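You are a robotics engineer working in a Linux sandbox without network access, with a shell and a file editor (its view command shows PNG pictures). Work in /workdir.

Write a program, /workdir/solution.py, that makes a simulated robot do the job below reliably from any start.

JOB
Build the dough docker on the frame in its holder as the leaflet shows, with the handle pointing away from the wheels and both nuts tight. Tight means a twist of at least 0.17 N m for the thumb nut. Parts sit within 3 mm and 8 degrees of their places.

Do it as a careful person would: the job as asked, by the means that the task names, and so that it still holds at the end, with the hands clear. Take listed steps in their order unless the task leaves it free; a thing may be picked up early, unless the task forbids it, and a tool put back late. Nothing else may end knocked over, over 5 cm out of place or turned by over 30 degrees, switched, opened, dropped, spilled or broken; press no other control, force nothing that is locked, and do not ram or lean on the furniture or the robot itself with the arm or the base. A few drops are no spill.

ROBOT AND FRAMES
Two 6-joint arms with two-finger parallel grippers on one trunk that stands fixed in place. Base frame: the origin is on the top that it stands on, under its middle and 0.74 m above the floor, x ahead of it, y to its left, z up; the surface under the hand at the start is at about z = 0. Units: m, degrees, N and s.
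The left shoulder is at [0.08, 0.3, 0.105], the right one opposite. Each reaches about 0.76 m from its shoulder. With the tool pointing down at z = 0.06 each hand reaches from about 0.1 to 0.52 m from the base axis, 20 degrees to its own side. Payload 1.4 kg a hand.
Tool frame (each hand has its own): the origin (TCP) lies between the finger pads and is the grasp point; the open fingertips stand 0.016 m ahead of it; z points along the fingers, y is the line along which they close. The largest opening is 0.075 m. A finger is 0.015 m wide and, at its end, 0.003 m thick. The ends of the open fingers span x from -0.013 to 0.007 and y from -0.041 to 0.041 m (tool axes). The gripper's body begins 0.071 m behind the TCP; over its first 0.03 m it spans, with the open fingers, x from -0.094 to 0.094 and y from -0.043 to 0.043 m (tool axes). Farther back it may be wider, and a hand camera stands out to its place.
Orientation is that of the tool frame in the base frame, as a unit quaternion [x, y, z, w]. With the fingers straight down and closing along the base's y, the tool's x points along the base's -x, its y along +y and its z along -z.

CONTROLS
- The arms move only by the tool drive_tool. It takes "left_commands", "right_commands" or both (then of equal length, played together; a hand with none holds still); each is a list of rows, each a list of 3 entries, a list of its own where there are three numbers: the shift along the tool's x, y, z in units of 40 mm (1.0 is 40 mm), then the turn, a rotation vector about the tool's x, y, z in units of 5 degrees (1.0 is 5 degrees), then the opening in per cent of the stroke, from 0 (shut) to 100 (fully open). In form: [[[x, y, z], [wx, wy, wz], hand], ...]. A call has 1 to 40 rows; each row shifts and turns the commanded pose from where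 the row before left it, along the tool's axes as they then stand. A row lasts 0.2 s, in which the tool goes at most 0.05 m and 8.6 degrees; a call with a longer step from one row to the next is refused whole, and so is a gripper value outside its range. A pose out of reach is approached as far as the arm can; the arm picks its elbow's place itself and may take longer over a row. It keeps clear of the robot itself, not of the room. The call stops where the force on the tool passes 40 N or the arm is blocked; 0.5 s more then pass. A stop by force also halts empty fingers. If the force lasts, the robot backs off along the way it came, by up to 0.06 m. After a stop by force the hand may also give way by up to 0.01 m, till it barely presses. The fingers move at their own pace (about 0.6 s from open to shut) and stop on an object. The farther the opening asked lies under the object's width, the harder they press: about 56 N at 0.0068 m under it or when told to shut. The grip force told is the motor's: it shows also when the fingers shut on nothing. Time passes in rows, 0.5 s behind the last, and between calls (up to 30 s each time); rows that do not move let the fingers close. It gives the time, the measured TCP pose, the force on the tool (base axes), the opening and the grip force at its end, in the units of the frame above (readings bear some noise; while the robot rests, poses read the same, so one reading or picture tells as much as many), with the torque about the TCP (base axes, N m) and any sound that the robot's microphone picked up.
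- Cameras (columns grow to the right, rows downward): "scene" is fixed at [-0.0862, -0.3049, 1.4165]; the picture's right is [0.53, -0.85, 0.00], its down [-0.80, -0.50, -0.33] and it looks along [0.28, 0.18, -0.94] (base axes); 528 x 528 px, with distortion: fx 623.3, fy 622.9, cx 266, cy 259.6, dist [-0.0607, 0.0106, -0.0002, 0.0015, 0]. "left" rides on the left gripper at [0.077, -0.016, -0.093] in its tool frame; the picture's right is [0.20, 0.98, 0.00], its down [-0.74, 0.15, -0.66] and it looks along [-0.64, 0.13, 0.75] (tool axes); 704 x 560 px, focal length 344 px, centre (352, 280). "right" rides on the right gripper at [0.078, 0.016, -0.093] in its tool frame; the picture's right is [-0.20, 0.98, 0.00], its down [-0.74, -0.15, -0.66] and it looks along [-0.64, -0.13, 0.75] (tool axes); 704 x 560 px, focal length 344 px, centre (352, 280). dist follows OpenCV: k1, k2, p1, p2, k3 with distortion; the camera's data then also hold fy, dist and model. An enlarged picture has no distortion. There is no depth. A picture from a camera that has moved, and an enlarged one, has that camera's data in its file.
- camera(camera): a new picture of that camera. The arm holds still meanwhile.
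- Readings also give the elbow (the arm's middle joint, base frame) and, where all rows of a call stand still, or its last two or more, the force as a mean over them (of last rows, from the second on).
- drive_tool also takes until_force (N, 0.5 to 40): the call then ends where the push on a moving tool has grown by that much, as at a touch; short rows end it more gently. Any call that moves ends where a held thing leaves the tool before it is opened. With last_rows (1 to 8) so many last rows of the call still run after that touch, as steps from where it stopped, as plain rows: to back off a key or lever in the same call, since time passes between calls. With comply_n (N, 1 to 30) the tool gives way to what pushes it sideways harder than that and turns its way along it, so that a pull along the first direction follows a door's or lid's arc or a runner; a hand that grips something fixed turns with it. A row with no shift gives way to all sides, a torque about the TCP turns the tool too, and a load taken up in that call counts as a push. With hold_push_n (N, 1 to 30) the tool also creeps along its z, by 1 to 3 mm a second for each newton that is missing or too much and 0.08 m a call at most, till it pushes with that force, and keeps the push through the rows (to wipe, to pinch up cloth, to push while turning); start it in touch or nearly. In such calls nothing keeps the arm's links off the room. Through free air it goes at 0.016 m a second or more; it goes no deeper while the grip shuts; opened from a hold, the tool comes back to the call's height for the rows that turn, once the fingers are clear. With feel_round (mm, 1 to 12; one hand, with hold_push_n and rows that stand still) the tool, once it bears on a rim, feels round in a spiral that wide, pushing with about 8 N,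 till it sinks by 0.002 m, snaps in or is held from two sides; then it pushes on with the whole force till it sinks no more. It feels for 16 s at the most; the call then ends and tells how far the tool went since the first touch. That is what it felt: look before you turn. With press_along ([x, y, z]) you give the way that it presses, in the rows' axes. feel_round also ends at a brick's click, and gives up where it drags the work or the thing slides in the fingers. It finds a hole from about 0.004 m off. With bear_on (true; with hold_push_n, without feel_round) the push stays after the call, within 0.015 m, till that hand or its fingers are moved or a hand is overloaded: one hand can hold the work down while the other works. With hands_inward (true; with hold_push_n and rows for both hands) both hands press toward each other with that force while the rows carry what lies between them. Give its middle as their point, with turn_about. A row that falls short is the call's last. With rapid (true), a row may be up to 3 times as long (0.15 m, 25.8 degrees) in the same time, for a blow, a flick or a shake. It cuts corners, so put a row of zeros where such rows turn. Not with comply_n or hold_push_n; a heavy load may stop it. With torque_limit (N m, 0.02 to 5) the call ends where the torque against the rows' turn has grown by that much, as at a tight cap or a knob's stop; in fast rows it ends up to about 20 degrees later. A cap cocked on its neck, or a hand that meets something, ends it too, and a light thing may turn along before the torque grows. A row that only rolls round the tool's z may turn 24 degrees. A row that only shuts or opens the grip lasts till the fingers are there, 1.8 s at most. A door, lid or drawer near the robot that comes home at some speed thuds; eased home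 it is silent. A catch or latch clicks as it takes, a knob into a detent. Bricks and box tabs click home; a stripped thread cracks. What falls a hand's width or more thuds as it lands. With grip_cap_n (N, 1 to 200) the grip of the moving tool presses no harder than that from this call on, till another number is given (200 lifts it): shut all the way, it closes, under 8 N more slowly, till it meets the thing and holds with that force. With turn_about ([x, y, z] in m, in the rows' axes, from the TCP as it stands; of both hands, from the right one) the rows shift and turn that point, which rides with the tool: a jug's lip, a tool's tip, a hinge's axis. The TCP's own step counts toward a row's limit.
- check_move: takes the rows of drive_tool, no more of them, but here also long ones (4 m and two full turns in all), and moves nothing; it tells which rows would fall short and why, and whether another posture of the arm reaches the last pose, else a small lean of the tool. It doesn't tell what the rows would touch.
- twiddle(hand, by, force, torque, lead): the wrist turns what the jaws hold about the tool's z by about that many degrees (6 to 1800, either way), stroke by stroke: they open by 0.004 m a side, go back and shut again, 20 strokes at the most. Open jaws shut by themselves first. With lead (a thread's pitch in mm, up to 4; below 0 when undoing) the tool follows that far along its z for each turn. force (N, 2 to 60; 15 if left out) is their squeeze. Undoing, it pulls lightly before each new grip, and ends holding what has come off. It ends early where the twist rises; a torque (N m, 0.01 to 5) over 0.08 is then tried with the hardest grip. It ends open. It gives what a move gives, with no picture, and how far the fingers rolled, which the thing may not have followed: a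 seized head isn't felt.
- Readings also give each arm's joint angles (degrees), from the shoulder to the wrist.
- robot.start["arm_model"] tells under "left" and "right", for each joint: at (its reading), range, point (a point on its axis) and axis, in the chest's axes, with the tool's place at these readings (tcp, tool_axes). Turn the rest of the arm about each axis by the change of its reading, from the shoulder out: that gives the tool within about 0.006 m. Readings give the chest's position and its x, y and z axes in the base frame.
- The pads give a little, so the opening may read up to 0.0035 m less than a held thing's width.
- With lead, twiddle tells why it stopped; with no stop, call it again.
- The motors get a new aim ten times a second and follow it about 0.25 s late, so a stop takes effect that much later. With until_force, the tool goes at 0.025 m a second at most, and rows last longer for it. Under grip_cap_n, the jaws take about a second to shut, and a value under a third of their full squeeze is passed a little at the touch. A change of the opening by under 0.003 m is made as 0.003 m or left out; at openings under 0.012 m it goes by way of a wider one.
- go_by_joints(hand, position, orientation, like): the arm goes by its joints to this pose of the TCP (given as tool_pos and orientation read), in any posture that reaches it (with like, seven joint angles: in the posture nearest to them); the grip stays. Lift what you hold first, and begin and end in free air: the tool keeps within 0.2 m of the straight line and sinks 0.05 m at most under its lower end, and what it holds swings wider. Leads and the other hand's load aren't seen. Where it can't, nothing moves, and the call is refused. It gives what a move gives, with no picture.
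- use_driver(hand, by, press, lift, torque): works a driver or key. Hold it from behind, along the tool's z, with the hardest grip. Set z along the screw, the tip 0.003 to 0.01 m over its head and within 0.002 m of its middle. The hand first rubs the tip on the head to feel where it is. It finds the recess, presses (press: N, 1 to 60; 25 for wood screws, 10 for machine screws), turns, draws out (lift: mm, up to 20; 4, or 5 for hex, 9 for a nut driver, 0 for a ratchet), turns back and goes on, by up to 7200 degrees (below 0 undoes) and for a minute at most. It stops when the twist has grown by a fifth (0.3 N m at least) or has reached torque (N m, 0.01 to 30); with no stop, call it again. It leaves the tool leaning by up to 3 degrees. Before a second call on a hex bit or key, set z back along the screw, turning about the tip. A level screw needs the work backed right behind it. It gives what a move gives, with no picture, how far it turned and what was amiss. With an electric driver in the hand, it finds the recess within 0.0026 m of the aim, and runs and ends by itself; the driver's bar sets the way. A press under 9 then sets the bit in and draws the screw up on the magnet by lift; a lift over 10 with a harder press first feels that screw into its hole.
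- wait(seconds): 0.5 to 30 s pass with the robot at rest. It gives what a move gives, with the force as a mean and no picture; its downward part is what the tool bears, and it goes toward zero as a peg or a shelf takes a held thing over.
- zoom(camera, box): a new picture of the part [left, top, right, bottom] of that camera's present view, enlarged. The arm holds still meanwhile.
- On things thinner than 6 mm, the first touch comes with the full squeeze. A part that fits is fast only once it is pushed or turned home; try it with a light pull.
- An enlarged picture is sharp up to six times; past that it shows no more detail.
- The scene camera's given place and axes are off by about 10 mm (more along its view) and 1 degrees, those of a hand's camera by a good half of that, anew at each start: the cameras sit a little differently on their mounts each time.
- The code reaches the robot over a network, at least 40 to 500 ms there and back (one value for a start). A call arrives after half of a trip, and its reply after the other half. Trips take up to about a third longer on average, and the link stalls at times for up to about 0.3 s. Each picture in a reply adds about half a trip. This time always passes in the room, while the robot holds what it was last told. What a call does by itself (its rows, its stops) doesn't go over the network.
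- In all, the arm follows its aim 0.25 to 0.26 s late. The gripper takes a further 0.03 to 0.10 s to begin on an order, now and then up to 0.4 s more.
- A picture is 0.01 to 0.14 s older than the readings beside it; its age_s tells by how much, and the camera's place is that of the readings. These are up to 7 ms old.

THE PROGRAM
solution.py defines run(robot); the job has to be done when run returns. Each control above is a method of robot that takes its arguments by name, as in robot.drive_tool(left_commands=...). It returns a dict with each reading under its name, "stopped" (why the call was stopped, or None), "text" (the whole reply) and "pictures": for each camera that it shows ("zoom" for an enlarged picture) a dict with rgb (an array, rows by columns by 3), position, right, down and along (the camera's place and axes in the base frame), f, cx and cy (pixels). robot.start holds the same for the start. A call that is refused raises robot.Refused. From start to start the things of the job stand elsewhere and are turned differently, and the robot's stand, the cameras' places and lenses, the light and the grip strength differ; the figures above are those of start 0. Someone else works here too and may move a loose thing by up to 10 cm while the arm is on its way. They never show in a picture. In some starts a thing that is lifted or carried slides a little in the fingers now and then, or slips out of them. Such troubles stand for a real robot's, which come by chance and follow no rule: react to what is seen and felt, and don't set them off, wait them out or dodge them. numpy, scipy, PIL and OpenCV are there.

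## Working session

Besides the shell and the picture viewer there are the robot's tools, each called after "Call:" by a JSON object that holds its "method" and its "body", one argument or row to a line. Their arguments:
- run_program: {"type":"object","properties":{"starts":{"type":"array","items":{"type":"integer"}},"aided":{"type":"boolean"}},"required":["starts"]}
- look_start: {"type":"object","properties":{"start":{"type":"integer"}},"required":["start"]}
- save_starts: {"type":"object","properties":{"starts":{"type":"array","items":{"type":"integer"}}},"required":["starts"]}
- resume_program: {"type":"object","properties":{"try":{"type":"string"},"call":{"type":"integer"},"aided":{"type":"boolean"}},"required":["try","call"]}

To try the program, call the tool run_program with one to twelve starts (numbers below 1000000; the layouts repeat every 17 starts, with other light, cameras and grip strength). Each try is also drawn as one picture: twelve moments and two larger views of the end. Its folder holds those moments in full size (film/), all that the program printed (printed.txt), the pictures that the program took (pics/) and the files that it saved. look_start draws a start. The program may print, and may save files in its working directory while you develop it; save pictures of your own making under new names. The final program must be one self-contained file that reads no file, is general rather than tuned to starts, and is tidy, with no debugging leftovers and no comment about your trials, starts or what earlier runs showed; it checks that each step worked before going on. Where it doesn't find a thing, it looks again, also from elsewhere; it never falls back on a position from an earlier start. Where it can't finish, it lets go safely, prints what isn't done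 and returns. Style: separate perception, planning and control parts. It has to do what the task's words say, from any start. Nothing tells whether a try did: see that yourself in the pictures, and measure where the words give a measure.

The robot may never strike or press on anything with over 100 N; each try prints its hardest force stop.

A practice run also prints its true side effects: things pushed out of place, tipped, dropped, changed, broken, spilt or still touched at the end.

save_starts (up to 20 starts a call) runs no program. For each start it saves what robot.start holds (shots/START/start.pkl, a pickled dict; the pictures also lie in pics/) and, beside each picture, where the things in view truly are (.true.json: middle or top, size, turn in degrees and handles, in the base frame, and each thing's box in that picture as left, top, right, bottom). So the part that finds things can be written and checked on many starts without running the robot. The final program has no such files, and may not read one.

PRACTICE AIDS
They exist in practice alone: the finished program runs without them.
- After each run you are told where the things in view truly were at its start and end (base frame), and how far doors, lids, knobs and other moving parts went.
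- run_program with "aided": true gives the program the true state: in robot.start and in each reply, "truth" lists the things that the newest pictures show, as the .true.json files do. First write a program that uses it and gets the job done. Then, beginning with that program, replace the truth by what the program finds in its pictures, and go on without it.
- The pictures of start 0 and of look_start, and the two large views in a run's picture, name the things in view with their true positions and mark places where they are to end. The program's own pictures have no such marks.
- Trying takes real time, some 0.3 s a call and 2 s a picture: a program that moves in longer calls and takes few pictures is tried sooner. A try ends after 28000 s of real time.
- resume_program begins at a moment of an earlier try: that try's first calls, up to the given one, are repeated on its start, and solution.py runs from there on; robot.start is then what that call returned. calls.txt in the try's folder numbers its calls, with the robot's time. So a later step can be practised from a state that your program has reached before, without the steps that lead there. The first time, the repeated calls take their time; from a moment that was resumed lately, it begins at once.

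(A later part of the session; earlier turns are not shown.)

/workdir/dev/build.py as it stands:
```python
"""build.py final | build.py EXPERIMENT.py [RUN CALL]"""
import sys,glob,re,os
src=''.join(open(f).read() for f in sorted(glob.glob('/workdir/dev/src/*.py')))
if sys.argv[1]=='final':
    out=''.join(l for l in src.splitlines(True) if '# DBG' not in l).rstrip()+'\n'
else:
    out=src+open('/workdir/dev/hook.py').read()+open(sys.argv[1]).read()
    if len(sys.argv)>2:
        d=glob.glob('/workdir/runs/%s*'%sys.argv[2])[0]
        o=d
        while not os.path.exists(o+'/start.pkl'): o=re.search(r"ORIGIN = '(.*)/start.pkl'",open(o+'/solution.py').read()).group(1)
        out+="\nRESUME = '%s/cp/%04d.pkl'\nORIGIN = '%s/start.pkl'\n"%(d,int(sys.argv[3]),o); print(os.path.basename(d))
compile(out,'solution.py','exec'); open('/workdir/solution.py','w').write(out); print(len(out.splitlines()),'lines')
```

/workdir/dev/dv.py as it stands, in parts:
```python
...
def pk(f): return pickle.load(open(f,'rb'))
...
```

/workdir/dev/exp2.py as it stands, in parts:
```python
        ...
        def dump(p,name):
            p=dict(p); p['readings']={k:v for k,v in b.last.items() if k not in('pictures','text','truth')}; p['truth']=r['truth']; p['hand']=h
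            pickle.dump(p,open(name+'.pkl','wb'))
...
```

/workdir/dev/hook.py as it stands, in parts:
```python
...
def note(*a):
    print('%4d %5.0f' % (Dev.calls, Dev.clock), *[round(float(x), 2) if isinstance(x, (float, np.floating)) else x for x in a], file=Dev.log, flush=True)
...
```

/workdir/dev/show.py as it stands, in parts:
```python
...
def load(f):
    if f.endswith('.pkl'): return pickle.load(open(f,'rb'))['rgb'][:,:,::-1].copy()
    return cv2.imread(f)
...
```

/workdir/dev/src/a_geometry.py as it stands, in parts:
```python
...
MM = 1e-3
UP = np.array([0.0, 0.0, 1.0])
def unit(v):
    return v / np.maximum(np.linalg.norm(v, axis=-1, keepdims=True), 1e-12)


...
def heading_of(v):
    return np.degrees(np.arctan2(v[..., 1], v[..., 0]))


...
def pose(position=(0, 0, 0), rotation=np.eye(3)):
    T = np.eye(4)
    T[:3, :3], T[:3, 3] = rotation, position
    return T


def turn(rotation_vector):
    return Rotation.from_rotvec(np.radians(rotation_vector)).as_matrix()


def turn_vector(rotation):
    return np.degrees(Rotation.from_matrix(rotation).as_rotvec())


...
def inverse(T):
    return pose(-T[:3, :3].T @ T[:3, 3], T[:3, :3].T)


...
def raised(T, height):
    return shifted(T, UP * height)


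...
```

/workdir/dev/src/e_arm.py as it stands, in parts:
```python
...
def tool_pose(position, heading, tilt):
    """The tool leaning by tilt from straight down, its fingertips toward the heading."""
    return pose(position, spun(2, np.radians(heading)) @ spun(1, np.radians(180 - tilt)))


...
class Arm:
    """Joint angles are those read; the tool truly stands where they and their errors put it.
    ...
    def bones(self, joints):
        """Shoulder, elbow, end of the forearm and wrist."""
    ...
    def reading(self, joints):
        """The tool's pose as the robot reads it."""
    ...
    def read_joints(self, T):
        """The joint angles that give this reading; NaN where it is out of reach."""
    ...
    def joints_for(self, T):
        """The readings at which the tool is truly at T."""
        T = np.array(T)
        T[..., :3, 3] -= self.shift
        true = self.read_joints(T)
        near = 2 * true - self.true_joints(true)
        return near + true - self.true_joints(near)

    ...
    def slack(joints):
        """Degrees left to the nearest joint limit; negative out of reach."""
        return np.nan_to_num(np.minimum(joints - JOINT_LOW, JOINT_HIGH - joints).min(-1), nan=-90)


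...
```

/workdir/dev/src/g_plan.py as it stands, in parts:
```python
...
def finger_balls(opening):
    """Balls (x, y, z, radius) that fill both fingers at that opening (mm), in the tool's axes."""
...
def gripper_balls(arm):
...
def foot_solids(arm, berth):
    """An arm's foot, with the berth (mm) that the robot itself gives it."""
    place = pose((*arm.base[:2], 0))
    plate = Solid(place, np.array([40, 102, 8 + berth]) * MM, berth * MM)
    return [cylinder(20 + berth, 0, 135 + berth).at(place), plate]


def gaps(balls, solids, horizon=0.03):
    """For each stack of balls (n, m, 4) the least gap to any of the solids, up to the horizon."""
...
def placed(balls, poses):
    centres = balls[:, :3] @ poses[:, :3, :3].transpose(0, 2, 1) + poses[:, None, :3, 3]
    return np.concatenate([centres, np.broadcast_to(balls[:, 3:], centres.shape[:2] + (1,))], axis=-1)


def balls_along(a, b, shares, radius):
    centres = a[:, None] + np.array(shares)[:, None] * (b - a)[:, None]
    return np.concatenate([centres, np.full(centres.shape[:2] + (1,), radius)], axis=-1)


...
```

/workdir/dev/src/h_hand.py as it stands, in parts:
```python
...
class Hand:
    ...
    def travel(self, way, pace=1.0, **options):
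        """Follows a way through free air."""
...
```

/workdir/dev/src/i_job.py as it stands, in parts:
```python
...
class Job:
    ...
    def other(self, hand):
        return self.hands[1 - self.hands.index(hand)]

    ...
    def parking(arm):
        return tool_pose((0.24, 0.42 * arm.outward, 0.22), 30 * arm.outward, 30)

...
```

View /tmp/s.png

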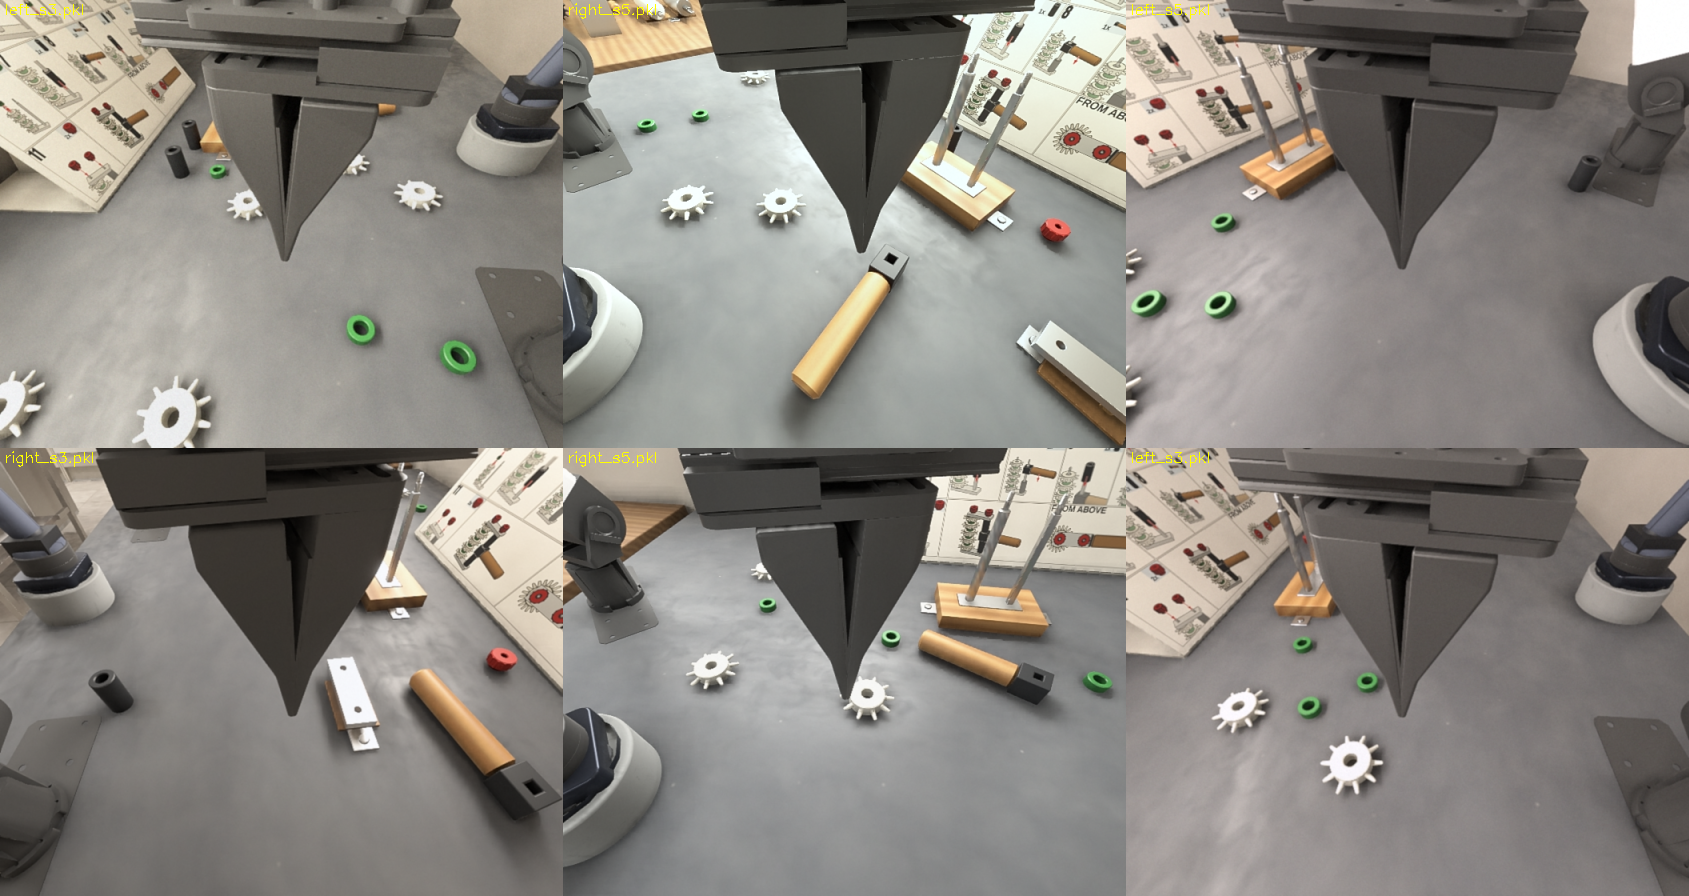

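```bash
cd /workdir/dev; cat > x7.py <<'EOF'
import re
def experiment(job, state):
    out = []
    for hand in job.hands: hand.travel([hand.arm.joints_for(job.parking(hand.arm))])
    def sweep_rows(hand, tools):
        arm = hand.arm; Q = arm.read_joints(tools); ok = np.flatnonzero(arm.slack(Q) > 1)[:32]
        if not len(ok): return []
        q0 = hand.joints; top = arm.read_joints(raised(tools[ok[0]], .06))
        if arm.slack(top) < 0: top = Q[ok[0]]
        P = [arm.reading(q0 + s * (top - q0)) for s in np.linspace(0, 1, 8)] + list(tools[ok])
        rows = [[((inverse(a) @ b)[:3, 3] / .04).tolist(), (turn_vector((inverse(a) @ b)[:3, :3]) / 5).tolist(), 50] for a, b in zip(P, P[1:])]
        try: text = hand.robot.check_move(**{hand.side + '_commands': rows})['text']
        except Exception as e: note('refused', e); return []
        m = re.search(r'short: row ([\d, ]+)', text); bad = [int(x) for x in m.group(1).split(',')] if m else []
        return [(int(i), 8 + k not in bad) for k, i in enumerate(ok)]
    def study(name, p, z, hands, rolls):
        for hand in hands:
            radial = heading_of(np.array([*p, 0]) - hand.arm.base); own = abs(p[1] - hand.arm.base[1]) < .3
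            for roll in rolls:
                for tilt in (range(-40, 61, 10) if own else range(20, 71, 10)):
                    H = radial + np.arange(-120, 121, 8.)
                    tools = np.array([tool_pose((*p, z), h, tilt) @ pose(rotation=turn([roll, 0, 0])) @ pose((0, 0, -.016)) for h in H])
                    res = {}
                    for order in (1, -1):
                        for i, good in sweep_rows(hand, tools[::order]): i = i if order > 0 else len(H) - 1 - i; res[i] = res.get(i, False) or good
                    note(name, hand.side, 'roll %3d tilt %3d from %4.0f' % (roll, tilt, H[0]), ''.join(' ' if i not in res else '#' if res[i] else '.' for i in range(len(H))))
                    out.extend(dict(side=hand.side, T=tools[i], ok=g, other=job.other(hand).joints) for i, g in res.items())
        pickle.dump(out, open('near.pkl', 'wb'))
    study('ring', (.138, .292), .006, job.hands, (0, -15, 15))
    study('sleeve', (.11, -.19), .03, job.hands, (0,))
    study('ring13', (.13, .16), .006, job.hands, (0,))
    L, R = job.hands
    L.travel([L.arm.joints_for(tool_pose((.08, .56, .25), 85, 30))]); study('ring-swung', (.138, .292), .006, [R], (0,))
    L.travel([L.arm.joints_for(job.parking(L.arm))])
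    R.travel([R.arm.joints_for(tool_pose((.08, -.53, .25), -85, 30))]); study('sleeve-swung', (.11, -.19), .03, [L], (0,))
EOF
python build.py x7.py; python - <<'EOF'
import json
for n,name in ((5,'long sleeve'),(2,'spacer ring'),(13,'spacer ring')):
    print([t['centre'] for t in json.load(open(f'/workdir/runs/007_start{n}/truth.json')) if t['name']==name])
EOF
```

```text
1788 lines
[[0.11, -0.19, 0.021], [0.395, -0.045, 0.021]]
[[0.138, 0.292, 0.005], [0.398, 0.061, 0.005], [0.211, 0.278, 0.005], [0.292, -0.027, 0.005]]
[[0.504, 0.031, 0.005], [0.368, 0.199, 0.005], [0.132, 0.164, 0.005], [0.2, 0.202, 0.005]]
```

Call:
{"method": "run_program", "body": {
  "starts": [0],
  "aided": true
}}

```text
start 0: the program ran to its end; ended at 29 s after 175 calls; force stops 0; side effects: none; picture: runs/019_start0/film.png
truly, at the start (base frame, m): docker wheel middle [0.524, -0.135, 0.007], turned 58.0 degrees; spacer ring middle [0.41, 0.391, 0.005], turned -180.0 degrees; docker wheel middle [0.266, 0.417, 0.007], turned 150.0 degrees; spacer ring middle [0.305, 0.243, 0.005], turned 13.0 degrees; docker wheel middle [0.233, 0.193, 0.007], turned 3.0 degrees; spacer ring middle [0.366, 0.233, 0.005], turned -22.0 degrees; docker wheel middle [0.312, 0.147, 0.007], turned -101.0 degrees; spacer ring middle [0.312, 0.311, 0.005], turned 64.0 degrees; docker wheel middle [0.445, 0.131, 0.007], turned -150.0 degrees; long sleeve middle [0.366, -0.412, 0.021], turned -48.0 degrees; long sleeve middle [0.593, -0.406, 0.021], turned -81.0 degrees; docker handle middle [0.405, -0.136, 0.013], turned 98.0 degrees; top link middle [0.345, -0.22, 0.016], turned -90.0 degrees; thumb nut middle [0.501, -0.296, 0.009], turned 165.0 degrees; thumb nut middle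 [0.287, -0.088, 0.009], turned 102.0 degrees; docker frame middle [0.45, -0.01, 0.081], turned -90.0 degrees
truly, at the end (base frame, m): docker wheel middle [0.524, -0.135, 0.007], turned 58.0 degrees; spacer ring middle [0.41, 0.391, 0.005], turned -180.0 degrees; docker wheel middle [0.266, 0.417, 0.007], turned 150.0 degrees; spacer ring middle [0.305, 0.243, 0.005], turned 13.0 degrees; docker wheel middle [0.233, 0.193, 0.007], turned 3.0 degrees; spacer ring middle [0.366, 0.233, 0.005], turned -22.0 degrees; docker wheel middle [0.312, 0.147, 0.007], turned -101.0 degrees; spacer ring middle [0.312, 0.311, 0.005], turned 64.0 degrees; docker wheel middle [0.445, 0.131, 0.007], turned -150.0 degrees; long sleeve middle [0.366, -0.412, 0.021], turned -48.0 degrees; long sleeve middle [0.593, -0.406, 0.021], turned -81.0 degrees; docker handle middle [0.405, -0.136, 0.013], turned 98.0 degrees; top link middle [0.345, -0.22, 0.016], turned -90.0 degrees; thumb nut middle [0.501, -0.296, 0.009], turned 165.0 degrees; thumb nut middle [0.287, -0.088, 0.009], turned 102.0 degrees
```

```bash
cd /workdir; cut -c12-120 runs/019_start0/log.txt | grep -v "^ *>" 
```

```text
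ring left roll   0 tilt -40 from -126 ...............#####...........
ring left roll   0 tilt -30 from -126 ...............................
ring left roll   0 tilt -20 from -126 ...............................
ring left roll   0 tilt -10 from -126 ...............................
ring left roll   0 tilt   0 from -126 ...............................
ring left roll   0 tilt  10 from -126 ...............................
ring left roll   0 tilt  20 from -126    .........................   
ring left roll   0 tilt  30 from -126       ...................      
ring left roll   0 tilt  40 from -126                                
ring left roll   0 tilt  50 from -126                                
ring left roll   0 tilt  60 from -126                                
ring left roll -15 tilt -40 from -126 ..............########.........
ring left roll -15 tilt -30 from -126 ...............................
ring left roll -15 tilt -20 from -126 ...............................
ring left roll -15 tilt -10 from -126 ...............................
ring left roll -15 tilt   0 from -126 ...............................
ring left roll -15 tilt  10 from -126   .............................
ring left roll -15 tilt  20 from -126     .......................... 
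ring left roll -15 tilt  30 from -126         .. ...............     
ring left roll -15 tilt  40 from -126                ......          
ring left roll -15 tilt  50 from -126                                
ring left roll -15 tilt  60 from -126                                
ring left roll  15 tilt -40 from -126 .........#######...............
ring left roll  15 tilt -30 from -126 ...............................
ring left roll  15 tilt -20 from -126 ...............................
ring left roll  15 tilt -10 from -126 ...............................
ring left roll  15 tilt   0 from -126 ...............................
ring left roll  15 tilt  10 from -126 .............................  
ring left roll  15 tilt  20 from -126  ..........................    
ring left roll  15 tilt  30 from -126      ............... ..        
ring left roll  15 tilt  40 from -126           ......               
ring left roll  15 tilt  50 from -126                                
ring left roll  15 tilt  60 from -126                                
ring right roll   0 tilt  20 from  -37                                
ring right roll   0 tilt  30 from  -37               ...              
ring right roll   0 tilt  40 from  -37           ...........          
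ring right roll   0 tilt  50 from  -37         ..............#        
ring right roll   0 tilt  60 from  -37         ...........####        
ring right roll   0 tilt  70 from  -37        ...........######       
ring right roll -15 tilt  20 from  -37                                
ring right roll -15 tilt  30 from  -37       .........                
ring right roll -15 tilt  40 from  -37       ............             
ring right roll -15 tilt  50 from  -37      ..............#           
ring right roll -15 tilt  60 from  -37      ............####          
ring right roll -15 tilt  70 from  -37      ...........######         
ring right roll  15 tilt  20 from  -37                                
ring right roll  15 tilt  30 from  -37                 .........      
ring right roll  15 tilt  40 from  -37              ...........#      
ring right roll  15 tilt  50 from  -37            ............###     
ring right roll  15 tilt  60 from  -37           ............####     
ring right roll  15 tilt  70 from  -37          ............#####     
sleeve left roll   0 tilt  20 from -204      .....................     
sleeve left roll   0 tilt  30 from -204      ########.............     
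sleeve left roll   0 tilt  40 from -204      ########.............     
sleeve left roll   0 tilt  50 from -204      #########............     
sleeve left roll   0 tilt  60 from -204      #########............     
sleeve left roll   0 tilt  70 from -204       ########...........      
sleeve right roll   0 tilt -40 from  -54 ........#########..............
sleeve right roll   0 tilt -30 from  -54 ...............................
sleeve right roll   0 tilt -20 from  -54 ...............................
sleeve right roll   0 tilt -10 from  -54 ...............................
sleeve right roll   0 tilt   0 from  -54 ...............................
sleeve right roll   0 tilt  10 from  -54 ...............................
sleeve right roll   0 tilt  20 from  -54   ...........................  
sleeve right roll   0 tilt  30 from  -54     .......................    
sleeve right roll   0 tilt  40 from  -54        .................       
sleeve right roll   0 tilt  50 from  -54           ..... .....          
sleeve right roll   0 tilt  60 from  -54                                
ring13 left roll   0 tilt -40 from -183 .........####################..
ring13 left roll   0 tilt -30 from -183 .......######################..
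ring13 left roll   0 tilt -20 from -183 ......#######################..
ring13 left roll   0 tilt -10 from -183 ......#######################..
ring13 left roll   0 tilt   0 from -183 ...............................
ring13 left roll   0 tilt  10 from -183 .............................##
ring13 left roll   0 tilt  20 from -183   #.........................#  
ring13 left roll   0 tilt  30 from -183     ###....................    
ring13 left roll   0 tilt  40 from -183      ###..................     
ring13 left roll   0 tilt  50 from -183        ........ ........       
ring13 left roll   0 tilt  60 from -183           ....   ....          
ring13 right roll   0 tilt  20 from  -39  ######...#################### 
ring13 right roll   0 tilt  30 from  -39    .......##################   
ring13 right roll   0 tilt  40 from  -39     .........##############    
ring13 right roll   0 tilt  50 from  -39     .........##############    
ring13 right roll   0 tilt  60 from  -39      ......###############     
ring13 right roll   0 tilt  70 from  -39      ........#############     
ring-swung right roll   0 tilt  20 from  -37                                
ring-swung right roll   0 tilt  30 from  -37               ...              
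ring-swung right roll   0 tilt  40 from  -37           ...........          
ring-swung right roll   0 tilt  50 from  -37         ...........####        
ring-swung right roll   0 tilt  60 from  -37         ...........####        
ring-swung right roll   0 tilt  70 from  -37        ...........######       
sleeve-swung left roll   0 tilt  20 from -204      .....................     
sleeve-swung left roll   0 tilt  30 from -204      ########.............     
sleeve-swung left roll   0 tilt  40 from -204      ########.............     
sleeve-swung left roll   0 tilt  50 from -204      #########............     
sleeve-swung left roll   0 tilt  60 from -204      #########............     
sleeve-swung left roll   0 tilt  70 from -204       ########...........      
```

```bash
cd /workdir/dev; cat > t30.py <<'EOF'
from t13 import *
import re
st=pk('/workdir/shots/0/start.pkl'); A={h:Arm(h,st) for h in ('left','right')}
S=[]
for n in (0,9):
    for d in pk(f'/workdir/runs/013_start{n}/self.pkl'):
        m=re.search(r'short: row ([\d, ]+)',d['text']); k=int(m.group(1).split(',')[0]) if m else 41
        if m and "robot's body" not in d['text']: continue
        for i in range(max(7,k-9),k-2,2): S.append((d['side'],d['Q'][i],d['other'],1,0))
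        if m: S.append((d['side'],d['Q'][k],d['other'],0,0))
for d in pk('/workdir/runs/019_start0/near.pkl'): S.append((d['side'],A[d['side']].read_joints(d['T']),d['other'],int(d['ok']),1))
F=[];Y=[];G=[]
for side in A:
    a=A[side]; b=A['left' if side=='right' else 'right']; s=[x for x in S if x[0]==side]; Q=np.array([x[1] for x in s]); T=a.reading(Q)
    grip=placed(gripper_balls(a),T); fing=placed(finger_balls(37),T); sh,el,kn,wr=a.bones(Q)
    fore=np.concatenate([balls_along(el,kn,(.25,.5,.75,1.),.045),balls_along(kn,wr,(.5,),.042)],axis=1)
    def seg(balls,p,q):
        o=balls[...,:3]-p[:,None]; u=unit(q-p)[:,None]; L=np.linalg.norm(q-p,axis=-1)[:,None,None]
        o=o-np.clip(np.sum(o*u,-1,keepdims=True),0,L)*u; return (np.linalg.norm(o,axis=-1)-balls[...,3]).min(1)
    O=np.array([x[2] for x in s]); osh,oel,_,_=b.bones(O); one=np.ones((len(Q),1))
    f=[]
    for balls in (grip,fing,fore):
        f+=[seg(balls,one*a.base*(1,1,0),one*a.base*(1,1,.6)),gaps(balls,[foot_solids(a,0)[1]],.2),seg(balls,sh,el),
            seg(balls,one*b.base*(1,1,0),one*b.base*(1,1,.6)),gaps(balls,[foot_solids(b,0)[1]],.2),seg(balls,osh,oel),seg(balls,one*np.zeros(3),one*UP)]
    F.append(np.array(f).T/MM); Y+=[x[3] for x in s]; G+=[x[4] for x in s]
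F=np.vstack(F); Y=np.array(Y); G=np.array(G); names=[p+':'+q for p in('grip','fing','fore') for q in('own col','own plate','own upper','oth col','oth plate','oth upper','trunk')]
print(len(Y),(Y==0).sum())
for i,n in enumerate(names): print('%-16s'%n,np.percentile(F[Y==1,i],[0,.1,.5,2]).round(0),'targeted',np.percentile(F[(Y==1)&(G==1),i],[0,2]).round(0))
use=[i for i,n in enumerate(names) if n!='fore:own upper']
th=np.array([F[Y==1,i].min() for i in range(len(names))])
def loss(th):
    bad=(F[:,use]<th[use]).any(1); return (bad&(Y==1)).sum()*.5+(~bad&(Y==0)).sum(),(bad&(Y==1)).sum(),(~bad&(Y==0)).sum()
for _ in range(4):
    for i in use:
        c=[]
        for v in np.arange(-10,120,2.): t=th.copy(); t[i]=v; c.append((loss(t)[0],v))
        th[i]=min(c)[1]
print(loss(th),{n:v for n,v in zip(names,th.tolist()) if v>-10})
bad=(F[:,use]<th[use]).any(1); print('targeted: wrongly denied',(bad&(Y==1)&(G==1)).sum(),'wrongly allowed',(~bad&(Y==0)&(G==1)).sum(),'of',((Y==1)&(G==1)).sum())
EOF
OMP_NUM_THREADS=1 python t30.py
```

```text
7614 2182
grip:own col     [40. 59. 65. 76.] targeted [90. 99.]
grip:own plate   [-14.  13.  27.  48.] targeted [57. 67.]
grip:own upper   [-1. 25. 32. 38.] targeted [33. 40.]
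grip:oth col     [ 58.  76.  91. 114.] targeted [58. 80.]
grip:oth plate   [24. 33. 53. 89.] targeted [24. 40.]
grip:oth upper   [42. 59. 73. 97.] targeted [42. 60.]
grip:trunk       [-27.  -5.   8.  22.] targeted [23. 38.]
fing:own col     [55. 63. 71. 85.] targeted [64. 69.]
fing:own plate   [-2.  2. 12. 27.] targeted [22. 25.]
fing:own upper   [37. 47. 54. 65.] targeted [90. 96.]
fing:oth col     [ 58.  59.  64. 114.] targeted [58. 60.]
fing:oth plate   [17. 18. 21. 28.] targeted [17. 18.]
fing:oth upper   [ 68.  74.  88. 122.] targeted [68. 76.]
fing:trunk       [15. 21. 34. 53.] targeted [122. 130.]
fore:own col     [ 99. 116. 132. 159.] targeted [165. 184.]
fore:own plate   [119. 133. 149. 168.] targeted [140. 174.]
fore:own upper   [-21. -17. -13.  -6.] targeted [-2.  2.]
fore:oth col     [171. 178. 188. 219.] targeted [171. 179.]
fore:oth plate   [122. 128. 156. 195.] targeted [122. 134.]
fore:oth upper   [ 86.  94. 124. 159.] targeted [ 86. 101.]
fore:trunk       [-22.  -5.  13.  34.] targeted [-1. 36.]
(np.float64(518.5), np.int64(605), np.int64(216)) {'grip:own col': 60.0, 'grip:own plate': 8.0, 'grip:own upper': 40.0, 'grip:oth plate': 68.0, 'grip:oth upper': 74.0, 'grip:trunk': 18.0, 'fing:own plate': 30.0, 'fing:own upper': 58.0, 'fing:oth plate': 22.0, 'fing:trunk': 56.0, 'fore:trunk': 18.0}
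targeted: wrongly denied 137 wrongly allowed 29 of 360
```

```bash
cd /workdir/dev; wc -l src/*.py; cat src/a_geometry.py src/b_shape.py src/c_things.py
```

```text
  108 src/a_geometry.py
  118 src/b_shape.py
  195 src/c_things.py
  186 src/d_fit.py
  210 src/e_arm.py
   52 src/f1_scene.py
   45 src/f2_sight.py
  113 src/f3_find.py
  317 src/g_plan.py
  140 src/h_hand.py
  173 src/i_job.py
 1657 total
import itertools
from dataclasses import dataclass, field
from functools import lru_cache

import cv2
import numpy as np
from scipy.optimize import least_squares
from scipy.spatial import ConvexHull
from scipy.spatial.transform import Rotation

cv2.setNumThreads(1)

# =============================================================================
# Geometry: poses are 4 x 4 matrices in metres, angles are in degrees
# =============================================================================
MM = 1e-3
UP = np.array([0.0, 0.0, 1.0])


def unit(v):
    return v / np.maximum(np.linalg.norm(v, axis=-1, keepdims=True), 1e-12)


def wrap(angle, period=360.0):
    return (angle + period / 2) % period - period / 2


def direction(angle):
    """Level unit vector with that heading."""
    a = np.radians(angle)
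    return np.stack([np.cos(a), np.sin(a), np.zeros_like(a)], axis=-1)


def heading_of(v):
    return np.degrees(np.arctan2(v[..., 1], v[..., 0]))


def angle_between(a, b):
    return np.degrees(np.arccos(np.clip(np.sum(unit(a) * unit(b), axis=-1), -1, 1)))


def pose(position=(0, 0, 0), rotation=np.eye(3)):
    T = np.eye(4)
    T[:3, :3], T[:3, 3] = rotation, position
    return T


def turn(rotation_vector):
    return Rotation.from_rotvec(np.radians(rotation_vector)).as_matrix()


def turn_vector(rotation):
    return np.degrees(Rotation.from_matrix(rotation).as_rotvec())


def upright(position, yaw=0.0):
    return pose(position, turn(UP * yaw))


def inverse(T):
    return pose(-T[:3, :3].T @ T[:3, 3], T[:3, :3].T)


def carried(T, points):
    return np.asarray(points) @ T[:3, :3].T + T[:3, 3]


def shifted(T, shift):
    return pose(T[:3, 3] + shift, T[:3, :3])


def raised(T, height):
    return shifted(T, UP * height)


def turned_about(T, point, rotation):
    return pose(point + rotation @ (T[:3, 3] - point), rotation @ T[:3, :3])


def shortest_turn(a, b):
    """The least rotation that takes direction a to direction b."""
    return turn(unit(np.cross(a, b)) * angle_between(a, b))


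def blend(A, B, share):
    rotation = A[:3, :3] @ turn(share * turn_vector(A[:3, :3].T @ B[:3, :3]))
    return pose(A[:3, 3] + share * (B[:3, 3] - A[:3, 3]), rotation)


def distance(A, B):
    return float(np.linalg.norm(A[:3, 3] - B[:3, 3]))


def turn_between(A, B):
    return float(np.linalg.norm(turn_vector(A[:3, :3].T @ B[:3, :3])))


def yaw_of(T):
    return float(heading_of(T[:3, 0]))


def lean_of(T):
    return float(angle_between(T[:3, 2], UP))


def box_corners(low, high):
    return np.array(list(itertools.product(*zip(low, high))), float)


# =============================================================================
# Perception: edge models of the things
# =============================================================================
class Shape:
    """The edges of a rigid thing, and the convex solids that can hide edges.

    It is built in millimetres and kept in metres.
    """

    def __init__(self):
        self.creases = np.zeros((0, 4, 3))   # point, tangent, normals of both faces
        self.rods = np.zeros((0, 8))         # point on the axis, axis, radius, taper
        self.solids = []                     # rows of outward normal and offset

    def crease(self, points, tangents, face_a, face_b):
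        rows = np.stack(np.broadcast_arrays(points * MM, tangents, face_a, face_b), axis=1)
        self.creases = np.concatenate([self.creases, rows])

    def line(self, a, b, face_a, face_b, step=1.5):
        a, b = np.array(a, float), np.array(b, float)
        count = max(2, round(np.linalg.norm(b - a) / step))
        shares = (np.arange(count)[:, None] + 0.5) / count
        self.crease(a + shares * (b - a), unit(b - a), np.array(face_a, float), np.array(face_b, float))

    def rod(self, a, b, radius_a, radius_b, step=1.5):
        """A cylinder or cone, whose outline depends on where it is seen from."""
        a, b = np.array(a, float), np.array(b, float)
        length = np.linalg.norm(b - a)
        count = max(2, round(length / step))
        shares = (np.arange(count)[:, None] + 0.5) / count
        rows = np.hstack([(a + shares * (b - a)) * MM, np.tile(unit(b - a), (count, 1)),
                          (radius_a + shares * (radius_b - radius_a)) * MM,
                          np.full((count, 1), (radius_b - radius_a) / length)])
        self.rods = np.concatenate([self.rods, rows])

    def solid(self, corners):
        planes = ConvexHull(np.asarray(corners) * MM).equations
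        self.solids.append(np.unique(planes.round(7), axis=0))

    def drum(self, radius, bottom, top, centre=(0, 0, 0)):
        rim = centre + radius * direction(np.arange(0, 360, 22.5))
        self.solid(np.vstack([rim + UP * bottom, rim + UP * top]))

    def lathe(self, profile, step=1.5):
        """A turned surface about z; its (radius, height) corners run up the outside and in over the top."""
        profile = np.array(profile, float)
        runs = unit(np.diff(profile, axis=0))
        for corner, before, after in zip(profile[1:-1], runs[:-1], runs[1:]):
            out = direction(np.linspace(0, 360, max(16, round(6.3 * corner[0] / step)), endpoint=False))
            self.crease(corner[0] * out + UP * corner[1], np.cross(UP, out),
                        before[1] * out - before[0] * UP, after[1] * out - after[0] * UP)
        for low, high in zip(profile[:-1], profile[1:]):
            if high[1] - low[1] > 2:
                self.rod(UP * low[1], UP * high[1], low[0], high[0], step)

    def block(self, low, high, step=1.5, rounding=0.0):
        """A box; its rounded edges lie a little inside the sharp ones."""
        for along in range(3):
            i, j = (along + 1) % 3, (along + 2) % 3
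            for si, sj in itertools.product((-1, 1), repeat=2):
                a, b = np.array(low, float), np.array(high, float)
                a[i] = b[i] = (high if si > 0 else low)[i] - 0.3 * si * rounding
                a[j] = b[j] = (high if sj > 0 else low)[j] - 0.3 * sj * rounding
                self.line(a, b, si * np.eye(3)[i], sj * np.eye(3)[j], step)
        self.solid(box_corners(np.add(low, 0.3 * rounding), np.subtract(high, 0.3 * rounding)))

    def add(self, other, T=np.eye(4), edges=True):
        """Takes in another shape at pose T; without its edges it only hides things."""
        R, p = T[:3, :3], T[:3, 3]
        if edges:
            creases = other.creases @ R.T
            creases[:, 0] += p
            rods = np.hstack([carried(T, other.rods[:, :3]), other.rods[:, 3:6] @ R.T, other.rods[:, 6:]])
            self.creases = np.concatenate([self.creases, creases])
            self.rods = np.concatenate([self.rods, rods])
        for planes in other.solids:
            normals = planes[:, :3] @ R.T
            self.solids.append(np.column_stack([normals, planes[:, 3] - normals @ p]))
        return self

    def edges(self, eye):
        """Points and tangents of all edges for that eye, and which of them face it."""
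        points, tangents, face_a, face_b = self.creases.transpose(1, 0, 2)
        sight = unit(eye - points)
        facing = np.maximum(np.sum(face_a * sight, 1), np.sum(face_b * sight, 1)) > 0.02
        centre, axis, radius, taper = np.split(self.rods, [3, 6, 7], axis=1)
        along = np.sum((eye - centre) * axis, 1, keepdims=True)
        across = eye - centre - along * axis
        cosine = (radius + taper * along) / np.linalg.norm(across, axis=1, keepdims=True)
        across, sine = unit(across), np.sqrt(np.clip(1 - cosine ** 2, 0, 1))
        points, tangents, facing = [points], [tangents], [facing]
        for side in (-1, 1):
            out = cosine * across + side * sine * np.cross(axis, across)
            points.append(centre + radius * out)
            tangents.append(unit(axis + taper * out))
            facing.append(np.abs(cosine[:, 0]) < 0.9)
        return np.concatenate(points), np.concatenate(tangents), np.concatenate(facing)

    def hides(self, points, eye):
        """Which of the points lie behind one of the solids."""
        hidden = np.zeros(len(points), bool)
        for planes in self.solids:
            start = points @ planes[:, :3].T + planes[:, 3] + 0.25 * MM
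            rate = (eye - points) @ planes[:, :3].T
            crossing = -start / np.where(np.abs(rate) < 1e-12, 1e-12, rate)
            enter = np.where(rate < 0, crossing, 0.0).max(1)
            leave = np.where(rate >= 0, crossing, 1.0).min(1)
            hidden |= np.maximum(enter, 0) < np.minimum(leave, 1)
        return hidden

    def outline(self, eye):
        """Points and tangents of the edges that the eye sees."""
        points, tangents, facing = self.edges(eye)
        points, tangents = points[facing], tangents[facing]
        seen = ~self.hides(points, eye)
        return points[seen], tangents[seen]

# =============================================================================
# The things of the job (millimetres); each stands on its origin, its bore along z
# =============================================================================
ROUND_POST, SQUARE_POST = -26.0, 26.0     # along the frame's x
PLATE_TOP, SHOULDER, STUD_TOP = 21.0, 133.0, 150.0
REST_HEIGHT = 12.0                        # of the block that the top link lies on
LEAFLET_WIDTH, LEAFLET_LENGTH, LEAFLET_LEAN = 420.0, 325.0, 36.0


@dataclass(frozen=True)
class Solid:
    """What the planner keeps clear of: a box whose sides are widened by a radius."""
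    pose: np.ndarray
    half: np.ndarray
    radius: float = 0.0

    def at(self, T):
        return Solid(T @ self.pose, self.half, self.radius)

    def distances(self, points):
        out = np.abs((points - self.pose[:3, 3]) @ self.pose[:3, :3]) - self.half
        side = np.hypot(np.maximum(out[..., 0], 0), np.maximum(out[..., 1], 0)) - self.radius
        ends = out[..., 2]
        return np.hypot(np.maximum(side, 0), np.maximum(ends, 0)) + np.minimum(np.maximum(side, ends), 0)


def box(low, high):
    return Solid(pose(np.add(low, high) / 2 * MM), np.subtract(high, low) / 2 * MM)


def cylinder(radius, bottom, top, x=0.0):
    return Solid(pose((x * MM, 0, (bottom + top) / 2 * MM)), UP * (top - bottom) / 2 * MM, radius * MM)


def tube_shape(radius, height, bore, chamfer=0.8):
    shape = Shape()
    shape.lathe([(0, 0), (radius - chamfer, 0), (radius, chamfer), (radius, height - chamfer),
                 (radius - chamfer, height), (bore + chamfer, height), (bore, height - chamfer), (bore, 0)], 1.2)
    shape.drum(radius - 0.4, 0, height - chamfer)
    return shape


def wheel_shape(spikes=True):
    shape = tube_shape(17.95, 14, 6.25)
    for out in direction(np.arange(0.0, 360 * spikes, 36)):
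        side = np.cross(UP, out)
        shape.rod(18.5 * out + 7 * UP, 27.2 * out + 7 * UP, 2.46, 1.47, 2)
        shape.line(28 * out + 7 * UP - 0.6 * side, 28 * out + 7 * UP + 0.6 * side, UP, out)
    return shape


def nut_shape():
    shape = Shape()
    shape.lathe([(0, 0), (7.85, 0), (8.25, 0.4), (8.25, 5), (10.8, 5), (11.4, 5.6), (11.4, 5.7)], 0.9)
    shape.lathe([(11.4, 16), (11.4, 16.1), (10.7, 16.8), (3.85, 16.8), (3.05, 16), (3.05, 0)], 0.9)
    shape.rod(6 * UP, 15.5 * UP, 11.8, 11.8, 0.9)
    shape.drum(11.4, 5.3, 16.1)
    shape.drum(8, 0.3, 5.3)
    return shape


def handle_shape():
    shape = Shape()
    shape.block((-13.85, -13, 0), (17.8, 13, 26), 1.2, 1.5)
    for out in direction(np.arange(0.0, 360, 90)):
        side = 4.5 * np.cross(UP, out)
        shape.line(4.9 * out - side + 26 * UP, 4.9 * out + side + 26 * UP, UP, UP, 0.8)
    wood = Shape()
    wood.lathe([(11.3, 18), (12.85, 19.5), (12.85, 121.8), (10.8, 123.9), (0, 123.9)], 2)
    wood.drum(12.5, 19.5, 121.8)
    return shape.add(wood, pose(13 * MM * UP, turn([0, 90, 0])))


def link_shape():
    shape = Shape()
    shape.block((-40, -14, 0), (40, 14, 8), 1.5, 0.4)
    hole = Shape()
    hole.lathe([(4.6, 8), (3.6, 8), (3.6, 0)], 0.8)
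    for x in (ROUND_POST, SQUARE_POST):
        shape.add(hole, pose((x * MM, 0, 0)))
    return shape


def frame_shape():
    shape = Shape()
    shape.block((-39.85, -13.85, 13), (39.85, 13.85, 20.8), 2)
    shape.block((SQUARE_POST - 4.1, -4.1, PLATE_TOP), (SQUARE_POST + 4.1, 4.1, SHOULDER - 0.3), 1.5, 1.3)
    post = Shape()
    post.lathe([(5.91, PLATE_TOP), (5.91, SHOULDER - 1.3), (4.7, SHOULDER - 0.1), (2.93, SHOULDER - 0.1),
                (2.93, SHOULDER)], 1.5)
    post.drum(5.9, PLATE_TOP, SHOULDER - 1.3)
    shape.add(post, pose((ROUND_POST * MM, 0, 0)))
    stud = Shape()
    stud.lathe([(2.92, SHOULDER + 0.5), (2.9, STUD_TOP - 1), (1.9, STUD_TOP), (0, STUD_TOP)], 0.8)
    stud.drum(2.9, SHOULDER, STUD_TOP - 1)
    for x in (ROUND_POST, SQUARE_POST):
        shape.add(stud, pose((x * MM, 0, 0)))
    return shape


def holder_shape():
    shape = Shape()
    shape.block((-65.15, -40.15, 0), (65.15, 40.15, 20.25), 3, 1)
    return shape


@lru_cache(maxsize=32)
def finger_shape(opening):
    """Both fingers in the tool's axes at that opening (mm)."""
    shape = Shape()
    x, y, z = np.eye(3)
    for out in (y, -y):
        def at(*corner):
            return corner[0] * x + (opening / 2 + corner[1]) * out + corner[2] * z
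        shape.line(at(7, 1.8, 15), at(7.7, 6.4, -13.3), x, out, 1)
        shape.line(at(7.7, 6.4, -13.3), at(8.2, 20.5, -48), x, out, 1.5)
        shape.line(at(7, 0, 15), at(7.7, 0.4, -13.3), x, -out, 1)
        shape.line(at(7.7, 0.4, -13.3), at(8.2, 2.5, -48), x, -out, 3)
        shape.line(at(-7.4, 0, 16), at(6, 0, 16), -out, z, 1)
        shape.line(at(-7.4, 0, 15.5), at(-40, 1, -25), -out, -x, 1.5)
        shape.line(at(6.7, 0.6, 15.7), at(6.7, 1.2, 15.7), x, z, 0.4)
        knee = [(7.7, 0.6, -13.3), (7.7, 6.4, -13.3), (-30, 0.8, -13.3), (-30, 6.4, -13.3)]
        shape.solid([at(*c) for c in knee + [(7, 0, 16), (7, 1.8, 16), (-7.4, 0, 16), (-7.4, 1.8, 16)]])
        shape.solid([at(*c) for c in knee + [(8.2, 2.8, -48), (8.2, 20.5, -48), (-55, 4.5, -48), (-55, 20.5, -48)]])
    shape.solid(box_corners((-95, -55, -90), (12, 55, -48)))
    return shape


@dataclass(frozen=True, eq=False)
class Kind:
    name: str
    shape: Shape
    tint: str
    length: float
    height: float
    width: float          # where the fingers take it
    solids: tuple
    spin: float           # the least turn about z that leaves it alike; 0 if any does
    sites: tuple          # where it is taken: x of the grip, height of the fingers' lowest corner


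WHEEL = Kind("wheel", wheel_shape(), "white", 40, 14, 36, (cylinder(18, 0, 14), cylinder(28.5, 4.5, 9.5)), 36, ((0, 7.0),))
RING = Kind("spacer ring", tube_shape(11.45, 10, 6.3), "green", 23, 10, 23, (cylinder(11.5, 0, 10),), 0, ((0, 1.8),))
SLEEVE = Kind("sleeve", tube_shape(11.4, 43, 5.95), "black", 30, 43, 23, (cylinder(11.5, 0, 43),), 0, ((0, 16.0), (0, 28.0)))
NUT = Kind("thumb nut", nut_shape(), "red", 24, 17, 23.5, (cylinder(12, 0, 17),), 0, ((0, 4.0),))
HANDLE = Kind("handle", handle_shape(), "wood", 138, 26, 26, (box((-14, -13, 0), (124, 13, 26)),), 360,
              ((2, 5.0), (2, 13.0), (32, 3.0), (48, 3.0)))
LINK = Kind("top link", link_shape(), "any", 80, 8, 28, (box((-40, -14, 0), (40, 14, 8)),), 180, ((0, 1.5),))
STOCK = {WHEEL: 5, RING: 4, SLEEVE: 2, HANDLE: 1, LINK: 1, NUT: 2}

FRAME, HOLDER = frame_shape(), holder_shape()
FRAME_IN_HOLDER = Shape().add(FRAME).add(HOLDER)
HUB = wheel_shape(spikes=False)


@dataclass(eq=False)
class Thing:
    kind: Kind
    pose: np.ndarray

    @property
    def middle(self):
        return carried(self.pose, self.kind.solids[0].pose[:3, 3])

    def solids(self):
        return [solid.at(self.pose) for solid in self.kind.solids]


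@dataclass(frozen=True)
class Step:
    """One step of the leaflet: the part, and where its origin ends on the frame."""
    kind: Kind
    x: float
    z: float

    @property
    def seat(self):
        return pose((self.x * MM, 0, self.z * MM))

    def __str__(self):
        place = {ROUND_POST: "the round post", SQUARE_POST: "the square post"}.get(self.x, "both studs")
        return f"{self.kind.name} on {place}, {self.z - PLATE_TOP:.0f} mm up"


def leaflet_steps():
    steps = []
    for x, kinds in ((ROUND_POST, [WHEEL] + [RING, WHEEL] * 4), (SQUARE_POST, [SLEEVE, HANDLE, SLEEVE])):
        z = PLATE_TOP
        for kind in kinds:
            steps.append(Step(kind, x, z))
            z += kind.height
    return steps + [Step(LINK, 0.0, SHOULDER)] + [Step(NUT, x, SHOULDER + LINK.height)
                                                  for x in (ROUND_POST, SQUARE_POST)]
```

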